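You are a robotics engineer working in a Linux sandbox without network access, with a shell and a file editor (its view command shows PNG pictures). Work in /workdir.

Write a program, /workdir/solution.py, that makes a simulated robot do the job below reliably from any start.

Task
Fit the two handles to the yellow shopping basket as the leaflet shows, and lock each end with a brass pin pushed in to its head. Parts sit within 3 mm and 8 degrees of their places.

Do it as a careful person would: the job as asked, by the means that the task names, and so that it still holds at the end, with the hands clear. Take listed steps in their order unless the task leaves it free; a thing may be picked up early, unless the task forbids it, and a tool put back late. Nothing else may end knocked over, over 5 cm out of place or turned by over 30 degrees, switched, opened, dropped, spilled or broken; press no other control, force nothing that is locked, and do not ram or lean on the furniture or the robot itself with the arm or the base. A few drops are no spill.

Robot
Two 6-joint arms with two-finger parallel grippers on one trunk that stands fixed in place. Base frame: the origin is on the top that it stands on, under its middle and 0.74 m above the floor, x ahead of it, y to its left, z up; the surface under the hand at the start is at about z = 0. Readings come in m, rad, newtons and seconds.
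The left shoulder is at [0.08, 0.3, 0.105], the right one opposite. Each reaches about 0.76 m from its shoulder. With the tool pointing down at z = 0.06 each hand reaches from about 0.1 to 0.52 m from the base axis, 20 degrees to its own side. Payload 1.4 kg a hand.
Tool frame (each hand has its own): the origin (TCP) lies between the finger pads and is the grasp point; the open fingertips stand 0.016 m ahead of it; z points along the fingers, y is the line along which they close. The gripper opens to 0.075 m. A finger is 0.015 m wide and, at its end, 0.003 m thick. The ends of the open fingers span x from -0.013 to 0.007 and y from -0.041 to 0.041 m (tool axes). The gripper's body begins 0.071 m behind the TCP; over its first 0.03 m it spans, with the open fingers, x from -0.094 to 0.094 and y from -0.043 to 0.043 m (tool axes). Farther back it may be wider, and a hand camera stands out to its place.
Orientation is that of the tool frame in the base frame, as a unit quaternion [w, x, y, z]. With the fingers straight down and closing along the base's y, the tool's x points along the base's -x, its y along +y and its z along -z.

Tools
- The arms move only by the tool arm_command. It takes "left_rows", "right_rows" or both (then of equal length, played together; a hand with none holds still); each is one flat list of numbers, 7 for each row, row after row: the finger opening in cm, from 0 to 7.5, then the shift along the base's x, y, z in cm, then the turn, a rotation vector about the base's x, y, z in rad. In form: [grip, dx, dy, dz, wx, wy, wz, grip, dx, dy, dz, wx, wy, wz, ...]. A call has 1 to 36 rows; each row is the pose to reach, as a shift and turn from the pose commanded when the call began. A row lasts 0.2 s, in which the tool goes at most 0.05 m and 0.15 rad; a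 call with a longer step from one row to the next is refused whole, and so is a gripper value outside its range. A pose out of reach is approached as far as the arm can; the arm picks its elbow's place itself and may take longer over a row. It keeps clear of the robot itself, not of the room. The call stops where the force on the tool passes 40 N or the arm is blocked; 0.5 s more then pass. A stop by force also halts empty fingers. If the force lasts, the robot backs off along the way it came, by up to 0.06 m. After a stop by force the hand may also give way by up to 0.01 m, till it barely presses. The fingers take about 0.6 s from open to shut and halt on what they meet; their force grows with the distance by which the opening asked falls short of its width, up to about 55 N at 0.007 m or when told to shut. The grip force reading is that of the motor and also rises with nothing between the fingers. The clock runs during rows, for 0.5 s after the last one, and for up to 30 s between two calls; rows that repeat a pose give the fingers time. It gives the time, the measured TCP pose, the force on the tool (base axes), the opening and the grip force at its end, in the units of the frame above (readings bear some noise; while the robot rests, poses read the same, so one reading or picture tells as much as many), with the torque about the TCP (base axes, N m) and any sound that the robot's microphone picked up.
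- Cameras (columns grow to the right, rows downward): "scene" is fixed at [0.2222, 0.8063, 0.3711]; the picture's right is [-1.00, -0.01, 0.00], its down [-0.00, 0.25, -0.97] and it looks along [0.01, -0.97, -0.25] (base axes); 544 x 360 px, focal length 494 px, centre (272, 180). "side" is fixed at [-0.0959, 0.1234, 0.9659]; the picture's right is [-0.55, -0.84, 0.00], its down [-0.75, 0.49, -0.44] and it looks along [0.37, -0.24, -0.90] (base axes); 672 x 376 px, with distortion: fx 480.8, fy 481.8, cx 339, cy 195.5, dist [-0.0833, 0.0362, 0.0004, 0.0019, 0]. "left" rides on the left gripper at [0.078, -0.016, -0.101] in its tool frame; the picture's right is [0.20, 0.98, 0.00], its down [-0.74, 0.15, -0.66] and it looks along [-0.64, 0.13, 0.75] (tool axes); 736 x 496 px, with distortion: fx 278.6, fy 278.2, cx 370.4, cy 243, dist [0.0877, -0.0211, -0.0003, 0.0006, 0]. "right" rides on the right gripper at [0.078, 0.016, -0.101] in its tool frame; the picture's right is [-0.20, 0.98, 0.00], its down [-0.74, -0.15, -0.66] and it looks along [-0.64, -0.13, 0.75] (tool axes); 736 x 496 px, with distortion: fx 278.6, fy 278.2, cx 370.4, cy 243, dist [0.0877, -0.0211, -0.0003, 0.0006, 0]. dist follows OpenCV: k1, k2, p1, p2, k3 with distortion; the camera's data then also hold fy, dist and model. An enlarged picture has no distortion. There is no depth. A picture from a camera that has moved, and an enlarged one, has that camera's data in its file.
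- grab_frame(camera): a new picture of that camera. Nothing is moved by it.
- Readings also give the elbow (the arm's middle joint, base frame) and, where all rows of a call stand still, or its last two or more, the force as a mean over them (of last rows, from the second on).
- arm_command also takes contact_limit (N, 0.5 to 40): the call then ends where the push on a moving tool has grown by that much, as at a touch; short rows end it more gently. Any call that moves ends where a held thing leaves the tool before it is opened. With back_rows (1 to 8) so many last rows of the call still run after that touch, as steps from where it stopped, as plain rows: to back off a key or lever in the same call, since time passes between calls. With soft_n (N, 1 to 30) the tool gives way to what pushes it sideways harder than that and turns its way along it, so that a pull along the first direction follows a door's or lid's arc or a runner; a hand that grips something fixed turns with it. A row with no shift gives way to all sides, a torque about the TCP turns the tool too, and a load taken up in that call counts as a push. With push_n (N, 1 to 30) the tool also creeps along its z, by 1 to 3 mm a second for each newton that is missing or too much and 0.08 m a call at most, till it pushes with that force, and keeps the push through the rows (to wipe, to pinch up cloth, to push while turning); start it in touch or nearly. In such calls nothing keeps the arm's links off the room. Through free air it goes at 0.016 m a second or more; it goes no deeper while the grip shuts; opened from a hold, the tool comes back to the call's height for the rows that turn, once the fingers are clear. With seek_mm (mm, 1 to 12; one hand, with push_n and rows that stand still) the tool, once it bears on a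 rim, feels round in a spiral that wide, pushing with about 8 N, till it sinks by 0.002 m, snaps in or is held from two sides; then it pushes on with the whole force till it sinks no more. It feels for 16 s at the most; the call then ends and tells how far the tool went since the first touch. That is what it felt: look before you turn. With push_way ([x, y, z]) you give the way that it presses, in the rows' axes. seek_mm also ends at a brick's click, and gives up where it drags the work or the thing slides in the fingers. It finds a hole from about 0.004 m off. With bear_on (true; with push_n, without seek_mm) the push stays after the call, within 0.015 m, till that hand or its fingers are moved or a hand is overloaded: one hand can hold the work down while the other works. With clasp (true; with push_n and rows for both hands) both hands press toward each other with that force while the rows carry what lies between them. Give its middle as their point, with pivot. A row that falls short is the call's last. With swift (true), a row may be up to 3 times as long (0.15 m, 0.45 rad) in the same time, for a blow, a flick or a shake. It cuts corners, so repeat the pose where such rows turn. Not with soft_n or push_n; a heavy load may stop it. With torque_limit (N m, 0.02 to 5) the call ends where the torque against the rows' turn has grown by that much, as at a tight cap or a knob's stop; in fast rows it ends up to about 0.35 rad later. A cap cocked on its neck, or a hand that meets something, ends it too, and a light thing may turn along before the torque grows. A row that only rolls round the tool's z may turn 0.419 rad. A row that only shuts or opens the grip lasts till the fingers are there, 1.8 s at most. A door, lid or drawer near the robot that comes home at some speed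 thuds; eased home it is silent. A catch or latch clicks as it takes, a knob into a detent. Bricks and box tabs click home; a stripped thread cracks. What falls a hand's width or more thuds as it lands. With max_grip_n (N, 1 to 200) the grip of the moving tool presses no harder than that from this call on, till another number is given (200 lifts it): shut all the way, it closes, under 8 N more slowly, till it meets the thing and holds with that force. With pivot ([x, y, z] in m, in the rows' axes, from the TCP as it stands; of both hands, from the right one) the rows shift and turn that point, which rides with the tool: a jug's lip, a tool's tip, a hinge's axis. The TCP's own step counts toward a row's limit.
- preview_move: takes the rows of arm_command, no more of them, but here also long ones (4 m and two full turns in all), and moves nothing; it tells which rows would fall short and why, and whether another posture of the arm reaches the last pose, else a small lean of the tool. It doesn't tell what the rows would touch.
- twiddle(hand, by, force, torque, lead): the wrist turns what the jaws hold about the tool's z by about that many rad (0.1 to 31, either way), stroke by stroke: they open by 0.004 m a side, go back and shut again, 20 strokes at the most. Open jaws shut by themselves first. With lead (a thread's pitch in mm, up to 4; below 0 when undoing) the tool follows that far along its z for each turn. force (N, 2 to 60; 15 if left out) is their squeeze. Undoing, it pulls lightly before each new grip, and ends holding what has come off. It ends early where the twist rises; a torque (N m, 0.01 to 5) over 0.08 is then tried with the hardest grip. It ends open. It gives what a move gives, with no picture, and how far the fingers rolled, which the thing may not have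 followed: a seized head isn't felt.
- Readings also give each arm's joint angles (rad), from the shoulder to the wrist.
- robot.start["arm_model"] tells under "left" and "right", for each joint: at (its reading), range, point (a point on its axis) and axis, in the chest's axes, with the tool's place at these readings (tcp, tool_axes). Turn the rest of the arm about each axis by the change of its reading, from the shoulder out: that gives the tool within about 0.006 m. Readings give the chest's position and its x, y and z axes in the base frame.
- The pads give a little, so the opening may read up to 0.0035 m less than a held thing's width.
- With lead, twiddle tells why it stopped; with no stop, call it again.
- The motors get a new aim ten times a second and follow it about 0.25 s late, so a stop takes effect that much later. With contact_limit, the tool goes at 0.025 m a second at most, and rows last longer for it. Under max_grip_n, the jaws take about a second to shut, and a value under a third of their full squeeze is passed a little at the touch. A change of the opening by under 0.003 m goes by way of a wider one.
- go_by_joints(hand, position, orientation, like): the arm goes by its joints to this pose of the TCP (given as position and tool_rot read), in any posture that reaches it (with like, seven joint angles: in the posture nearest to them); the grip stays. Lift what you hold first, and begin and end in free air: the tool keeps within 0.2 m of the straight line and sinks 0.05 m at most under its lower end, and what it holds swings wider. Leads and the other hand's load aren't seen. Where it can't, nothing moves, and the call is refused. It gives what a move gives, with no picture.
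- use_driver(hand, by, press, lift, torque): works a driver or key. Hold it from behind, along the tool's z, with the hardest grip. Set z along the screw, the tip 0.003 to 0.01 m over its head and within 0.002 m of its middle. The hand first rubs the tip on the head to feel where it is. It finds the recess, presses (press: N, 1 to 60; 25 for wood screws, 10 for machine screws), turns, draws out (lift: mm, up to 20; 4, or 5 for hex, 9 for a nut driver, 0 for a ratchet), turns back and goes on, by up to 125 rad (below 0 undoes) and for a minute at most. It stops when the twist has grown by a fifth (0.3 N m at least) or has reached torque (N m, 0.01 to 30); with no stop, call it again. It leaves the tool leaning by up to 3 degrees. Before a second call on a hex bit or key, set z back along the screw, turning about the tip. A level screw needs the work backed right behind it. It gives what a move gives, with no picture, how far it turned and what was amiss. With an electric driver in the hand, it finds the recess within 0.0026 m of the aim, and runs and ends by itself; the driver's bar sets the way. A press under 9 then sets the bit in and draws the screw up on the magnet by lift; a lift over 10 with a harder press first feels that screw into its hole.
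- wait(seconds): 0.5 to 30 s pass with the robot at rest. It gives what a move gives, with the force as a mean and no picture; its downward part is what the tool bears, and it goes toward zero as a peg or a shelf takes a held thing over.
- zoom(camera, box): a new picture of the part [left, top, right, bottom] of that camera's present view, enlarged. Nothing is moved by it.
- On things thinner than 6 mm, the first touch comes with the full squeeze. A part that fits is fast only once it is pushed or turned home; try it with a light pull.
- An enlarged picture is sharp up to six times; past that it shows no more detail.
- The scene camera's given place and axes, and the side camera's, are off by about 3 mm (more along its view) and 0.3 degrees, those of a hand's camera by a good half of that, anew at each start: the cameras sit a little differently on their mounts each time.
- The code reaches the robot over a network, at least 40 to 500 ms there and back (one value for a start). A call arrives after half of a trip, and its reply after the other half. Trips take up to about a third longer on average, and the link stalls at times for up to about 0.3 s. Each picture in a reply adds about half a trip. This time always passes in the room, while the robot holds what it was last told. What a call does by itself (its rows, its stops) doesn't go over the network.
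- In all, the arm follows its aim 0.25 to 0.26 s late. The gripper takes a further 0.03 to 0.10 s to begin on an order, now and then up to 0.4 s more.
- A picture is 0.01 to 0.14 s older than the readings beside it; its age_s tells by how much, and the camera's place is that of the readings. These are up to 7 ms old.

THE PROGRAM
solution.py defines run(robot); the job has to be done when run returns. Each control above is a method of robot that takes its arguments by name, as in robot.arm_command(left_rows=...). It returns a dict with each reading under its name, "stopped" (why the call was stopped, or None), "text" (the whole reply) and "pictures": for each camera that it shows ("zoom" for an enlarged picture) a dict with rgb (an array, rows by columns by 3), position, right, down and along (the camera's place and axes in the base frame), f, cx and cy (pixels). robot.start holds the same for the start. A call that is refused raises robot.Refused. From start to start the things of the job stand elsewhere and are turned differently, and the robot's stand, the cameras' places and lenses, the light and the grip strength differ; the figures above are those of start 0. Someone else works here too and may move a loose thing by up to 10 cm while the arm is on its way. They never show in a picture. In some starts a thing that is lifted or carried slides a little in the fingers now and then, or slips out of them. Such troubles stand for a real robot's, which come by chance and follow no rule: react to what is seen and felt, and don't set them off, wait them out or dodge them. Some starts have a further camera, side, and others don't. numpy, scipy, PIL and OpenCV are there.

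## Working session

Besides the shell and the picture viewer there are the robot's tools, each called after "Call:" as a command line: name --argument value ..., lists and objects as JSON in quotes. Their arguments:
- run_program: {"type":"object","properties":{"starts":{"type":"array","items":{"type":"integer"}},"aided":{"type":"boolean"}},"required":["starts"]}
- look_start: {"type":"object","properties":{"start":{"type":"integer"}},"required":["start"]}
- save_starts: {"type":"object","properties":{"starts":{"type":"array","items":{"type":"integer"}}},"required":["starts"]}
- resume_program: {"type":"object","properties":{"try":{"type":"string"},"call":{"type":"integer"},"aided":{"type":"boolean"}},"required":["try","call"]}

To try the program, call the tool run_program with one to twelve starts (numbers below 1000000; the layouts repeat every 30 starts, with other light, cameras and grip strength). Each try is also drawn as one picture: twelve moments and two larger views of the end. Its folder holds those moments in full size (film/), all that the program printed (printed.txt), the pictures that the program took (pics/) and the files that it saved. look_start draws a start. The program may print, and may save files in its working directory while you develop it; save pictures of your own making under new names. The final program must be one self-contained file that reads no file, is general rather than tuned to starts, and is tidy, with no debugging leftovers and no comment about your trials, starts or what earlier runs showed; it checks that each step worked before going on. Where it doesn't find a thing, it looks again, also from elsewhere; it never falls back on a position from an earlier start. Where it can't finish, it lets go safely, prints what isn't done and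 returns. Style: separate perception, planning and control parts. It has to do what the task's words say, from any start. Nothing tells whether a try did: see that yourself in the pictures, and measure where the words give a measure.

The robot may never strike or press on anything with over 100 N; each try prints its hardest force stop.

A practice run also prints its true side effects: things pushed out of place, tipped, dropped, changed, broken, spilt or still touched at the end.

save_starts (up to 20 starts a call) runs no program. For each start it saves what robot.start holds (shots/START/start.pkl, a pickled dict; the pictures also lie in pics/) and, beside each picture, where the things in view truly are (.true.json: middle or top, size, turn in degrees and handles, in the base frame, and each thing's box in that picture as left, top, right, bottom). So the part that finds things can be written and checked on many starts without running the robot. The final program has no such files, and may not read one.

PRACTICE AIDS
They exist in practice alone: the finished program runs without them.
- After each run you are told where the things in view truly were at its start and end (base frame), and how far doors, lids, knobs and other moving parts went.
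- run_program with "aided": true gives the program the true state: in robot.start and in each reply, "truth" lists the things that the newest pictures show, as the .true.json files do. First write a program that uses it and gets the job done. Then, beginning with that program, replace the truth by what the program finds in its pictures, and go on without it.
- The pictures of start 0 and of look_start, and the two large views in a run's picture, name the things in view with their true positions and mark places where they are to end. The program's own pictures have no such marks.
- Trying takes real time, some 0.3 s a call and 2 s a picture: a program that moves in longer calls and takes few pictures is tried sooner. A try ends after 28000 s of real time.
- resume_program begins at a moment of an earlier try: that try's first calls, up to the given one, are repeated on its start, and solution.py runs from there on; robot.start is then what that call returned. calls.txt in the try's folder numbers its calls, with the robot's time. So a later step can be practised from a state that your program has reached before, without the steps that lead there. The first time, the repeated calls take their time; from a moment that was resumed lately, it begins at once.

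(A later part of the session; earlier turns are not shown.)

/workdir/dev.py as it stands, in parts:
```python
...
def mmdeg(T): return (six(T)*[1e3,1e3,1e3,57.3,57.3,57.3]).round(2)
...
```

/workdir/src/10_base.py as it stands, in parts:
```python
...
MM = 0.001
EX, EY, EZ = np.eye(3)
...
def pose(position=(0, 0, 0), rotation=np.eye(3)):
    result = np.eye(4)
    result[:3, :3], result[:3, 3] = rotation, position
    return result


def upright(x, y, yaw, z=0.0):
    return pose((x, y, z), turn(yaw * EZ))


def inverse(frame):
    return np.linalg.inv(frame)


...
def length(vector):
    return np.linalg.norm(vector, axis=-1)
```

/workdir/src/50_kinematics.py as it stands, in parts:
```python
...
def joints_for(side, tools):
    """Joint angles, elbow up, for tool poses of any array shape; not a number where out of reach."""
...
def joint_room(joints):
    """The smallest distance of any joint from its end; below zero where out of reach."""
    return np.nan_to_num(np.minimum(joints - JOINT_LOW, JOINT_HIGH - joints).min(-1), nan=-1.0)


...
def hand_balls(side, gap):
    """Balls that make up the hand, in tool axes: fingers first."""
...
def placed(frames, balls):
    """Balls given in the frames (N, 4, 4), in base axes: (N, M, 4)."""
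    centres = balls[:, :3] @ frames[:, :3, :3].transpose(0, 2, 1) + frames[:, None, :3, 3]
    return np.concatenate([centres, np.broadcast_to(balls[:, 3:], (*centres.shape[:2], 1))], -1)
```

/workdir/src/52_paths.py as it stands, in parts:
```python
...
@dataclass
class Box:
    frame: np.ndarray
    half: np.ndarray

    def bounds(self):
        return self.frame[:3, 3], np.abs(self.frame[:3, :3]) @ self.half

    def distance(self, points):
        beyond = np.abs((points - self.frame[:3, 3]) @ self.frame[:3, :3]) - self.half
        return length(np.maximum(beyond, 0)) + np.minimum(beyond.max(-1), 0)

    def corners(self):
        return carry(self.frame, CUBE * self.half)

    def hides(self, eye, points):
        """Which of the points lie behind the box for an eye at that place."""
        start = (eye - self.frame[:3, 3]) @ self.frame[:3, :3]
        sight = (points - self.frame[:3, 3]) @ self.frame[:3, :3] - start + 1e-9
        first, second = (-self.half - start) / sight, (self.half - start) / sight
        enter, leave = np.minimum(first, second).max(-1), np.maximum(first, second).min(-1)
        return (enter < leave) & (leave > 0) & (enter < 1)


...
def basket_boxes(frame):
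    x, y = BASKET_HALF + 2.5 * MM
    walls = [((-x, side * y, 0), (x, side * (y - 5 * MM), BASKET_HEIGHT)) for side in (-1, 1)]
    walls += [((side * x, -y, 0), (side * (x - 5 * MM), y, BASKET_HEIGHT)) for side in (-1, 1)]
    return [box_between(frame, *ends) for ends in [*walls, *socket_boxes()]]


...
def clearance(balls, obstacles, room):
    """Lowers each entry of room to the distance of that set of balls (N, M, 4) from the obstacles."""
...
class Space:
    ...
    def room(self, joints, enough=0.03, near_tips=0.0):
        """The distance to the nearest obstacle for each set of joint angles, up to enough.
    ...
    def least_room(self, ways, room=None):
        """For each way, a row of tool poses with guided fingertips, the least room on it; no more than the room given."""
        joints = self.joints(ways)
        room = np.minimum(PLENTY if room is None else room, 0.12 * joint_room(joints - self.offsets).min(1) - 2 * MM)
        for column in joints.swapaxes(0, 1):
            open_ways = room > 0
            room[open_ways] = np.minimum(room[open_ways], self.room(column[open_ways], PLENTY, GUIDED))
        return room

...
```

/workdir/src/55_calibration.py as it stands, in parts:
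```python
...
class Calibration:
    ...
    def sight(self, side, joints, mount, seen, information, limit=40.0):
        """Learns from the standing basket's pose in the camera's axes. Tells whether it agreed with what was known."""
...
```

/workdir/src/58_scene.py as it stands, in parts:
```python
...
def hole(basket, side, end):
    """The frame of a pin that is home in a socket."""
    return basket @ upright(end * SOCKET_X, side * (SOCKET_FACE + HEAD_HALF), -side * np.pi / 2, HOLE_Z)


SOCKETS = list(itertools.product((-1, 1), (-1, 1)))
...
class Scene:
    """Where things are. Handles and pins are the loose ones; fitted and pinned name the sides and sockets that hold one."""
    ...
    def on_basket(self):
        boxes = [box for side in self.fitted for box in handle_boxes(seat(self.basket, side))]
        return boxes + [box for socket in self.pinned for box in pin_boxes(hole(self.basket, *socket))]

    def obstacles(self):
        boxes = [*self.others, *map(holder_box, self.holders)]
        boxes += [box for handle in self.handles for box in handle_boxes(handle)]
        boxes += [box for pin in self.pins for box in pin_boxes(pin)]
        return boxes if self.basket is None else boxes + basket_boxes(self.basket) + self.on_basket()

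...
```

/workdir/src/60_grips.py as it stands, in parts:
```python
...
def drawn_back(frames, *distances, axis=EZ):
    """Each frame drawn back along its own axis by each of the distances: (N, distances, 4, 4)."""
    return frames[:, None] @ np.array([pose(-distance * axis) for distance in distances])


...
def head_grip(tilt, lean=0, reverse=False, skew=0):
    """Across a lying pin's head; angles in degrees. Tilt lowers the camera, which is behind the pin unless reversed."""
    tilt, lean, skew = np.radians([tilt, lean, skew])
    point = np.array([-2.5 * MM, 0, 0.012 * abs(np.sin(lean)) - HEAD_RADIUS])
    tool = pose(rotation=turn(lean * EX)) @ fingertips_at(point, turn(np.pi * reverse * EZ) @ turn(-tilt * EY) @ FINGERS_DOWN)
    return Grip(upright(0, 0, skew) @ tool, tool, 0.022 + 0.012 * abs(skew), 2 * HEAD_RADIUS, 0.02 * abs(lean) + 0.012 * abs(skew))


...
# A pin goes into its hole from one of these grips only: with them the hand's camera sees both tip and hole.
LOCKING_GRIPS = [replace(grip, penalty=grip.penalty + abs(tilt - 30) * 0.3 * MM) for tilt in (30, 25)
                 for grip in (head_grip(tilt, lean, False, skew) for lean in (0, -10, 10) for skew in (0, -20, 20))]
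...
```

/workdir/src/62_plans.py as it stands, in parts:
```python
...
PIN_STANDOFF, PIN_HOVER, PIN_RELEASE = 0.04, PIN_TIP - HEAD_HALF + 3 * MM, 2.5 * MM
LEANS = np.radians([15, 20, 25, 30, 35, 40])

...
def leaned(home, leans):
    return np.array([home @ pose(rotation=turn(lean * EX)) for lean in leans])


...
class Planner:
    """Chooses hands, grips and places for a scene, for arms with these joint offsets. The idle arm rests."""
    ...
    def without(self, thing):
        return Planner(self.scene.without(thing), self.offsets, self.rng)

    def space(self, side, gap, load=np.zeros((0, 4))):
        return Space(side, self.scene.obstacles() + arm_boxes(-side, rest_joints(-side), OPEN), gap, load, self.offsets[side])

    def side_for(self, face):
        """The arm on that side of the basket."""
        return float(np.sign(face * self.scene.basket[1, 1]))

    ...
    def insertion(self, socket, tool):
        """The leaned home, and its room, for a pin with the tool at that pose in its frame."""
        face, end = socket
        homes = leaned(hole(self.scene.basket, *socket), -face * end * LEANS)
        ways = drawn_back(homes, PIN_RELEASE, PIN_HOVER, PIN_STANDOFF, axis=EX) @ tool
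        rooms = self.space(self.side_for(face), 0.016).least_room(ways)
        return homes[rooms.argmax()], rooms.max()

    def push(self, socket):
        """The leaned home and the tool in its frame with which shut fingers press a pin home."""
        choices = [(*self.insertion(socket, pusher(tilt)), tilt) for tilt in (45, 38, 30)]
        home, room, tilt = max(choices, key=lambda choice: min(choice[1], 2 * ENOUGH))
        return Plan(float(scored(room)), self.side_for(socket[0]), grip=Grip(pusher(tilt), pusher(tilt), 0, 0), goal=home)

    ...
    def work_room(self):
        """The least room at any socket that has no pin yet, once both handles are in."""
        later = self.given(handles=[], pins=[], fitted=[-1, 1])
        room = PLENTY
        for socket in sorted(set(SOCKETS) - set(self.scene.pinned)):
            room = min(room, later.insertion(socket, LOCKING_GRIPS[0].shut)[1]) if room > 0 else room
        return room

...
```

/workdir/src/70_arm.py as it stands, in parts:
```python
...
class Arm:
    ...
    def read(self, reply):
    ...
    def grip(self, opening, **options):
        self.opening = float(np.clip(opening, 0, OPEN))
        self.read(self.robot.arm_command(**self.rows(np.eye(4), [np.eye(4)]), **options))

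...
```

```bash
cd /workdir && cat > t.py <<'E'
from dev import *
B=upright(.26,0,0); sc=Scene(basket=B,others=[],fitted=[-1,1]); pl=Planner(sc,{1:np.zeros(6),-1:np.zeros(6)},np.random.default_rng(0))
ob=sc.obstacles(); hb=hand_balls(1,.016)
leans=np.radians([0,10,15,20,25,30,35,40])
print('hand clearance (mm) by lean',np.degrees(leans))
for tilt in(25,30,35):
    for out in(2.5,5,8):
        T=leaned(hole(B,1,-1),leans)@pose(-out*MM*EX)@head_grip(tilt).shut
        b=placed(T,hb); tips=length(hb[:,[0,2]])<.03
        print(tilt,out,'tips',(clearance(b[:,tips],ob,np.full(len(T),.03))*1e3).round(1),'rest',(clearance(b[:,~tips],ob,np.full(len(T),.03))*1e3).round(1))
for x in(.22,.26,.30):
  for y in (-.05,0,.05):
    for end in(-1,1):
        T=leaned(hole(upright(x,y,0),1,end),-end*leans)@pose(-.005*EX)@head_grip(30).shut; q=joints_for(1,T)
        print(x,y,end,joint_room(q).round(2),q[4].round(2))
E
python3 t.py
```

```text
hand clearance (mm) by lean [ 0. 10. 15. 20. 25. 30. 35. 40.]
25 2.5 tips [2.1 2.1 2.1 2.1 2.1 2.1 2.1 2.1] rest [-2.9 -1.9 -2.   0.   2.4  2.4  3.6  7.1]
25 5 tips [4.6 4.6 4.6 4.6 4.6 4.6 4.6 4.6] rest [-1.4 -1.9 -2.   0.   1.3  4.5  5.6  8.2]
25 8 tips [7.6 7.6 7.6 7.6 7.6 7.6 7.6 7.6] rest [-1.7 -1.7 -1.7 -1.7 -1.   4.3  8.3 10.2]
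30 2.5 tips [4.3 4.3 4.3 4.3 4.3 4.3 4.3 4.3] rest [-1.8 -1.1 -1.8 -1.8  0.7  6.2  7.8 10.3]
30 5 tips [6.8 6.8 6.8 6.8 6.8 6.8 6.8 6.8] rest [-2.7 -1.1 -2.7 -2.7  0.7  6.2 10.1 12.1]
30 8 tips [9.8 9.8 9.8 9.8 9.8 9.8 9.8 9.8] rest [-0.3  0.3  0.3  0.3  0.7  6.2 11.4 14.6]
35 2.5 tips [5.8 5.8 5.8 5.8 5.8 5.8 5.8 5.8] rest [-2.9  0.5  0.5  0.5  2.1  7.7 12.2 14.2]
35 5 tips [8.3 8.3 8.3 8.3 8.3 8.3 8.3 8.3] rest [-1.6 -1.4 -1.   3.   3.6  8.2 13.4 16.3]
35 8 tips [11.3 11.3 11.3 11.3 11.3 11.3 11.3 11.3] rest [-3.1 -2.6 -1.   4.3  6.3  9.7 14.4 18.9]
0.22 -0.05 -1 [0.77 0.76 0.73 0.68 0.61 0.54 0.47 0.41] [-1.39 -0.46  2.4   0.58  0.27 -0.39]
0.22 -0.05 1 [0.71 0.56 0.48 0.4  0.32 0.23 0.14 0.04] [-0.6   0.29  1.66  1.22 -0.67 -0.87]
0.22 0 -1 [0.66 0.66 0.62 0.59 0.55 0.52 0.48 0.4 ] [-1.33 -0.69  2.5   0.7   0.24 -0.44]
0.22 0 1 [ 0.64  0.48  0.4   0.32  0.23  0.15  0.06 -0.03] [-0.47  0.23  1.74  1.3  -0.66 -1.03]
0.22 0.05 -1 [0.5  0.59 0.57 0.53 0.49 0.46 0.42 0.39] [-1.21 -0.94  2.56  0.87  0.17 -0.54]
0.22 0.05 1 [ 0.53  0.38  0.3   0.22  0.14  0.06 -0.02 -0.1 ] [-0.32  0.19  1.8   1.4  -0.63 -1.21]
0.26 -0.05 -1 [0.75 0.81 0.77 0.72 0.67 0.63 0.58 0.53] [-1.2  -0.42  2.38  0.53  0.16 -0.54]
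0.26 -0.05 1 [ 0.68  0.5   0.41  0.31  0.21  0.11  0.01 -0.1 ] [-0.54  0.44  1.46  1.32 -0.66 -0.94]
0.26 0 -1 [0.66 0.72 0.67 0.62 0.57 0.52 0.47 0.42] [-1.09 -0.63  2.49  0.62  0.09 -0.63]
0.26 0 1 [ 0.61  0.43  0.34  0.25  0.15  0.05 -0.04 -0.15] [-0.42  0.38  1.55  1.38 -0.65 -1.09]
0.26 0.05 -1 [0.52 0.63 0.61 0.56 0.51 0.46 0.41 0.36] [-0.89 -0.84  2.55  0.77 -0.03 -0.79]
0.26 0.05 1 [ 0.52  0.35  0.26  0.16  0.07 -0.02 -0.11 -0.2 ] [-0.28  0.34  1.61  1.46 -0.62 -1.26]
0.3 -0.05 -1 [0.73 0.86 0.83 0.77 0.71 0.66 0.6  0.54] [-1.03 -0.34  2.34  0.48  0.06 -0.68]
0.3 -0.05 1 [ 0.62  0.42  0.32  0.21  0.09 -0.03 -0.15 -0.29] [-0.49  0.6   1.21  1.44 -0.66 -1.  ]
0.3 0 -1 [0.65 0.78 0.73 0.67 0.61 0.55 0.49 0.43] [-0.89 -0.53  2.44  0.56 -0.03 -0.79]
0.3 0 1 [ 0.57  0.37  0.27  0.16  0.05 -0.06 -0.18 -0.3 ] [-0.37  0.53  1.32  1.49 -0.64 -1.14]
0.3 0.05 -1 [0.53 0.67 0.67 0.61 0.55 0.49 0.42 0.36] [-0.68 -0.69  2.51  0.68 -0.16 -0.96]
0.3 0.05 1 [ 0.5   0.3   0.19  0.09 -0.01 -0.12 -0.22 -0.33] [-0.25  0.5   1.38  1.55 -0.61 -1.29]
```

```bash
cd /workdir && cat > t.py <<'E'
from dev import *
leans=np.radians([-30,-20,-10,0,10,20,30])
for x in(.22,.26,.30,.34):
  for y in (-.05,0,.05):
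    B=upright(x,y,0); sc=Scene(basket=B,others=[],fitted=[-1,1]); pl=Planner(sc,{1:np.zeros(6),-1:np.zeros(6)},np.random.default_rng(0))
    out=[]
    for end in(-1,1):
      for side in(1,-1):
        best=[]
        for tilt in(10,0,-10,-20,-25):
            T=leaned(hole(B,1,end),leans)@pose(-.0025*EX)@head_grip(-tilt,0,True).shut; q=joints_for(side,T); jr=joint_room(q); r=pl.space(side,.016).room(q,.03,GUIDED)
            sc_=np.minimum(r,.12*jr); k=sc_.argmax(); best.append((round(sc_[k]*1e3,1),-tilt,round(np.degrees(leans[k])),round(jr[k],2)))
        out.append('end %d arm %d %s'%(end,side,[float(v) for v in max(best)]))
    print(x,y,' | '.join(out))
E
python3 t.py
```

```text
0.22 -0.05 end -1 arm 1 [-1000.0, 25.0, -30.0, -0.31] | end -1 arm -1 [12.2, 0.0, 30.0, 0.33] | end 1 arm 1 [-1000.0, 25.0, -30.0, -0.51] | end 1 arm -1 [9.7, 0.0, 10.0, 0.2]
0.22 0 end -1 arm 1 [-1000.0, 25.0, -30.0, -0.26] | end -1 arm -1 [12.2, 0.0, 30.0, 0.19] | end 1 arm 1 [7.6, -10.0, -20.0, 0.06] | end 1 arm -1 [4.2, 25.0, -30.0, 0.09]
0.22 0.05 end -1 arm 1 [3.9, -10.0, -20.0, 0.08] | end -1 arm -1 [4.2, 25.0, 30.0, 0.48] | end 1 arm 1 [14.3, -10.0, -10.0, 0.19] | end 1 arm -1 [1.3, 25.0, 0.0, 0.49]
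0.26 -0.05 end -1 arm 1 [-1000.0, 25.0, -30.0, -0.38] | end -1 arm -1 [12.2, 0.0, 30.0, 0.39] | end 1 arm 1 [-1000.0, 25.0, -30.0, -0.7] | end 1 arm -1 [9.8, 0.0, 10.0, 0.15]
0.26 0 end -1 arm 1 [-1.7, -10.0, -30.0, 0.04] | end -1 arm -1 [12.2, 0.0, 30.0, 0.24] | end 1 arm 1 [12.0, -10.0, -20.0, 0.1] | end 1 arm -1 [1.3, 25.0, 0.0, 0.53]
0.26 0.05 end -1 arm 1 [11.4, -10.0, -10.0, 0.1] | end -1 arm -1 [4.2, 25.0, 30.0, 0.57] | end 1 arm 1 [14.3, -10.0, -10.0, 0.23] | end 1 arm -1 [1.3, 25.0, 0.0, 0.39]
0.3 -0.05 end -1 arm 1 [-1000.0, 25.0, -30.0, -0.46] | end -1 arm -1 [14.3, -10.0, 30.0, 0.14] | end 1 arm 1 [3.4, -10.0, -20.0, 0.03] | end 1 arm -1 [7.4, 0.0, 10.0, 0.06]
0.3 0 end -1 arm 1 [3.8, -10.0, -20.0, 0.03] | end -1 arm -1 [12.2, 0.0, 30.0, 0.28] | end 1 arm 1 [13.9, -10.0, -10.0, 0.12] | end 1 arm -1 [1.3, 25.0, 0.0, 0.43]
0.3 0.05 end -1 arm 1 [14.3, -10.0, -10.0, 0.16] | end -1 arm -1 [4.2, 25.0, 30.0, 0.67] | end 1 arm 1 [14.3, -10.0, 0.0, 0.24] | end 1 arm -1 [-0.1, 20.0, 10.0, 0.28]
0.34 -0.05 end -1 arm 1 [-1000.0, 25.0, -30.0, -0.59] | end -1 arm -1 [14.3, -10.0, 30.0, 0.17] | end 1 arm 1 [3.9, -10.0, -10.0, 0.03] | end 1 arm -1 [1.3, 25.0, 0.0, 0.41]
0.34 0 end -1 arm 1 [4.6, -10.0, -10.0, 0.04] | end -1 arm -1 [12.2, 0.0, 30.0, 0.3] | end 1 arm 1 [14.3, -10.0, 0.0, 0.13] | end 1 arm -1 [1.3, 25.0, 0.0, 0.27]
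0.34 0.05 end -1 arm 1 [14.3, -10.0, 10.0, 0.14] | end -1 arm -1 [4.2, 25.0, 30.0, 0.75] | end 1 arm 1 [14.3, -10.0, 0.0, 0.27] | end 1 arm -1 [-8.2, 20.0, 20.0, 0.46]
```

```bash
cd /workdir && python3 - <<'E'
p='src/52_paths.py'; s=open(p).read()
s=s.replace('''class Box:
    frame: np.ndarray
    half: np.ndarray
''','''class Box:
    """An obstacle. Slack is credited to the distance from one that the hand's camera has in sight."""
    frame: np.ndarray
    half: np.ndarray
    slack: float = 0.0
''').replace("return length(np.maximum(beyond, 0)) + np.minimum(beyond.max(-1), 0)","return length(np.maximum(beyond, 0)) + np.minimum(beyond.max(-1), 0) + self.slack")
s=s.replace("0.12 * joint_room(joints - self.offsets).min(1) - 2 * MM)","0.14 * joint_room(joints - self.offsets).min(1) + 2 * MM)")
open(p,'w').write(s)
p='src/60_grips.py'; s=open(p).read()
s=s.replace("point = np.array([-2.5 * MM, 0,","point = np.array([-3.5 * MM, 0,").replace("abs(tilt - 30) * 0.3 * MM) for tilt in (30, 25)","(33 - tilt) * MM) for tilt in (33, 28)")
open(p,'w').write(s)
p='src/62_plans.py'; s=open(p).read()
s=s.replace("LEANS = np.radians([15, 20, 25, 30, 35, 40])","LEANS = np.radians([20, 22, 24, 26, 28, 30, 32, 35])")
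s=s.replace('''        rooms = self.space(self.side_for(face), 0.016).least_room(ways)
''','''        space = self.without(self.scene.basket).space(self.side_for(face), 0.012)
        space.obstacles += [replace(box, slack=6 * MM) for box in basket_boxes(self.scene.basket) + self.scene.on_basket()]
        rooms = space.least_room(ways)
''')
open(p,'w').write(s)
E
cat > t.py <<'E'
from dev import *
import time
t=time.time()
for yaw in(0,8,16):
  print('yaw',yaw)
  for x in(.19,.21,.23,.25,.27,.29,.31):
    row=[]
    for y in (-.1,-.075,-.05,-.025,0,.025,.05,.075,.1):
        B=upright(x,y,np.radians(yaw)); sc=Scene(basket=B,others=[],fitted=[-1,1]); pl=Planner(sc,{1:np.zeros(6),-1:np.zeros(6)},np.random.default_rng(0))
        row.append(pl.work_room()*1000)
    print(x,np.round(row))
print(time.time()-t)
B=upright(.25,0,0); sc=Scene(basket=B,others=[],fitted=[-1,1]); pl=Planner(sc,{1:np.zeros(6),-1:np.zeros(6)},np.random.default_rng(0))
for so in SOCKETS:
    h,r=pl.insertion(so,LOCKING_GRIPS[0].shut); p=pl.push(so); print(so,mmdeg(inverse(hole(B,*so))@h),r,p.score,mmdeg(inverse(hole(B,*so))@p.goal),mmdeg(p.grip.shut))
E
python3 t.py
```

```text
yaw 0
0.19 [ -5.  -7. -32. -32.  -9.  -1. -32.  -7.  -5.]
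0.21 [-12. -12. -12. -12.  -7.  -0. -12. -12. -12.]
0.23 [1. 1. 7. 7. 7. 7. 7. 7. 6.]
0.25 [ 4.  7.  9. 11. 13. 11.  9.  7.  4.]
0.27 [-3.  7.  8. 10. 12. 10.  8.  7. -3.]
0.29 [-2.  4.  7.  8. 10.  8.  7.  4. -2.]
0.31 [-7. -1.  6.  7.  8.  7.  6. -1. -7.]
yaw 8
0.19 [ -4.  -0.   1.  -5. -10.  -1.  -2.  -8. -30.]
0.21 [ -1.   5.   7.  -5. -10. -18. -32. -12.  -0.]
0.23 [ -3.   3.   7.  -5. -10. -18. -25. -25. -25.]
0.25 [-7. -1.  5. -4. -5. -5. -5. -5. -5.]
0.27 [-11.  -6.  -0.   5.   7.   8.   8.   8.   8.]
0.29 [-16. -11.  -6.  -2.   3.   7.   7.   7.   7.]
0.31 [-23. -18. -14.  -9.  -5.  -2.  -7.   3.   3.]
yaw 16
0.19 [-28.  -1.   5.   7.  -0.  -0.  -5.  -4. -38.]
0.21 [-18.  -4.  -4.   6.  -9.  -0.  -4.  -1. -10.]
0.23 [-11.  -9.  -4.  -5.  -9.  -0. -23. -32.  -3.]
0.25 [ -6. -14. -10.  -6.  -2.  -5. -23. -32. -32.]
0.27 [ -3. -21. -17. -13. -10.  -8.  -6.  -5.  -6.]
0.29 [ -2. -28. -25. -22. -20. -18. -17. -18. -21.]
0.31 [ -41.  -38.  -35.  -33.  -31.  -31.  -32. -138. -138.]
16.62084174156189
(-1, -1) [  0.   0.   0. -32.   0.   0.] 0.018785809387701108 0.035 [  0.   0.   0. -22.   0.   0.] [-22.35   0.     5.28   0.   135.01   0.  ]
(-1, 1) [ 0.  0.  0. 28.  0.  0.] 0.013176717907828074 0.035 [ 0.  0.  0. 22.  0.  0.] [-22.35   0.     5.28   0.   135.01   0.  ]
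(1, -1) [ 0.  0.  0. 32.  0.  0.] 0.018785809387701108 0.035 [ 0.  0.  0. 22.  0.  0.] [-22.35   0.     5.28   0.   135.01   0.  ]
(1, 1) [  0.   0.   0. -28.   0.   0.] 0.013176717907828074 0.035 [  0.   0.   0. -22.   0.   0.] [-22.35   0.     5.28   0.   135.01   0.  ]
```

```bash
cd /workdir && cat > t.py <<'E'
from dev import *
def roomB(pl,so):
    best=-1
    for side in(1,-1):
        homes=leaned(hole(pl.scene.basket,*so),np.radians([-30,-20,-10,0,10,20,30]))
        ways=np.concatenate([drawn_back(homes,PIN_RELEASE,PIN_HOVER,PIN_STANDOFF,axis=EX)@head_grip(t,0,True).shut for t in(-10,0,15)])
        sp=pl.without(pl.scene.basket).space(side,.012); sp.obstacles+=[replace(b,slack=6*MM) for b in basket_boxes(pl.scene.basket)+pl.scene.on_basket()]
        best=max(best,sp.least_room(ways).max())
    return best
ys=(-.1,-.05,0,.05,.1)
print('left face: near A | far A | near B | far B ; y =',ys)
for yaw in(-90,-45,-20,-10,0,10,20,45,90):
  print('yaw',yaw)
  for x in(.21,.25,.29,.33,.37):
    rows=[[],[],[],[]]
    for y in ys:
        B=upright(x,y,np.radians(yaw)); sc=Scene(basket=B,others=[],fitted=[-1,1]); pl=Planner(sc,{1:np.zeros(6),-1:np.zeros(6)},np.random.default_rng(0))
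        for k,end in enumerate((-1,1)):
            rows[k].append(pl.insertion((1,end),LOCKING_GRIPS[0].shut)[1]); rows[2+k].append(roomB(pl,(1,end)))
    print(x,' | '.join(' '.join('%2d'%(v*1e3) if v>.005 else ' .' for v in r) for r in rows))
E
time python3 t.py
```

```text
left face: near A | far A | near B | far B ; y = (-0.1, -0.05, 0, 0.05, 0.1)
yaw -90
0.21  .  .  .  .  . |  .  .  .  .  . | 21 21 21 21 21 | 21 21 21 21 21
0.25  .  .  .  .  . |  .  .  .  .  . | 21 21 21 21 21 | 21 21 21 21 21
0.29  .  .  .  .  . |  .  .  .  .  . | 19 19 19 19 19 | 19 19 19 19 19
0.33  .  .  .  .  . |  .  .  .  .  . |  7 19 19 19 19 | 19 19 19 19  7
0.37  .  .  .  .  . |  .  .  .  .  . |  7  7  7  7  7 |  7  7  7  7  7
yaw -45
0.21 19 19  .  .  . |  .  .  .  .  . | 21 21 21 21 21 | 21 21 21 21 21
0.25 19 14  .  .  . |  .  .  .  .  . | 21 21 21 21 21 | 21 21 21 21 21
0.29 19  7  .  .  . |  .  .  .  .  . | 21 21 21 21 21 | 21 21 21 21 21
0.33 19  .  .  .  . |  .  .  .  .  . | 21 21 21 21 21 | 18 18 20 21 21
0.37 12  .  .  .  . |  .  .  .  .  . | 21 21 21 21 21 |  7 18 18 18 18
yaw -20
0.21 19 19 19 18  . |  7  7  .  .  . | 18 12 21 21 21 | 15 21 21 21 21
0.25 19 19 19 19  . |  .  .  .  .  . | 19 21 21 21 21 | 20 21 21 21 21
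0.29 19 19 19 19  . |  .  .  .  .  . | 19 21 21 21 21 | 21 21 21 21 21
0.33 19 19 19 19  . |  .  .  .  .  . | 21 21 21 21 21 | 21 21 21 21 21
0.37 19 19 19 19  . |  .  .  .  .  . | 21 21 21 21 21 | 21 21 21 21 21
yaw -10
0.21 19 19 19  8  . | 14 12 10  7  . | 19  9  7 21 21 | 13 12 21 21 21
0.25 19 19 19 19 10 | 10  8  7  .  . | 19 15 12 21 21 | 13 15 21 21 21
0.29 19 19 19 19 14 |  7  .  .  .  . | 19 17 21 21 21 |  8 21 21 21 21
0.33 19 19 19 19 18 |  .  .  .  .  . | 19 16 21 21 21 | 11 21 21 21 21
0.37 19 19 19 19 19 |  .  .  .  .  . | 19 21 21 21 21 | 18 21 21 21 21
yaw 0
0.21 19  .  .  .  . | 19 19 16 11  7 | 19 19  7  .  9 | 16  9  9 21 21
0.25 19 19 18 14  9 | 18 16 13  9  . | 19 19  7 12 21 | 13  6 15 21 21
0.29 19 19 19 19 19 | 14 12 10  7  . | 21 19  8 16 21 | 13  5 17 21 21
0.33 19 19 19 19 19 | 10  7  7  .  . | 21 19  7 21 21 |  5  5 21 21 21
0.37 19 19 19 19 19 |  .  .  .  .  . | 21 19 12 21 21 |  5 11 21 21 21
yaw 10
0.21 19 19  .  .  . | 19 19 19 16  8 | 21 19  7  7  . | 16 13  5 12 21
0.25 19 19  .  .  . | 19 19 19 14  8 | 21 19 18  7 12 | 13 13  5 17 21
0.29 19 19 14 14 11 | 19 19 17 12  7 | 21 21 19  7 14 | 13  5  5 15 21
0.33 19 19 19 19 19 | 19 17 14 10  7 | 21 21 19  7 20 | 13  5  . 18 21
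0.37 19 19 19 19 19 | 14 12 10  7  . | 21 21 19  7 21 |  5  5  . 21 21
yaw 20
0.21 14 12  .  .  . | 19 19 19 19 12 | 21 21 19  7  . | 16 13  5  . 15
0.25 19 19  .  .  . | 19 19 19 19 13 | 21 21 19  8  . | 16 13  5  5 16
0.29 19 19  .  .  . | 19 19 19 18 12 | 21 21 19 17  . | 13 13  5  5 17
0.33 19 19 16 12 12 | 19 19 19 16 12 | 21 21 21 19  7 | 13  5  .  . 17
0.37 19 19 19 19 19 | 19 19 18 14 10 | 21 21 21 19  7 | 13  5  .  . 18
yaw 45
0.21  .  .  .  .  . | 19 19  .  .  . |  8 13 21 21 18 | 19 16 13  5  .
0.25  . 12 10 10 16 | 19 19  .  .  . | 17 21 21 21 18 | 20 16 13  5  .
0.29  9 19 19 19  . | 19 19  .  .  . | 21 21 21 21 19 | 19 14 13  5  .
0.33 18 19 19 19  . | 19 19 19 19 19 | 21 21 21 21 19 | 17 13 13  .  .
0.37 19 19 19 19  . | 19 19 19 19 19 | 21 21 21 21 21 | 16 13 13  .  .
yaw 90
0.21  .  .  .  .  . |  .  . 17  7  . | 17 21 19  7  7 |  7  7 19 21 17
0.25  .  .  .  .  . |  .  . 19 19 15 | 21 21 19 19 18 | 17 19 21 21 21
0.29  .  .  .  .  . |  5  . 19 19 16 | 21 21 21 21 21 | 21 21 21 21 21
0.33  .  .  .  7 10 | 19 19 19 19 19 | 14 21 21 21 21 | 21 21 21 21 14
0.37  .  .  .  7 12 | 19 19 19 19 19 | 13 21 19 16 19 | 19 16 19 21 13
real	0m37.301s
user	0m37.257s
sys	0m0.207s
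```

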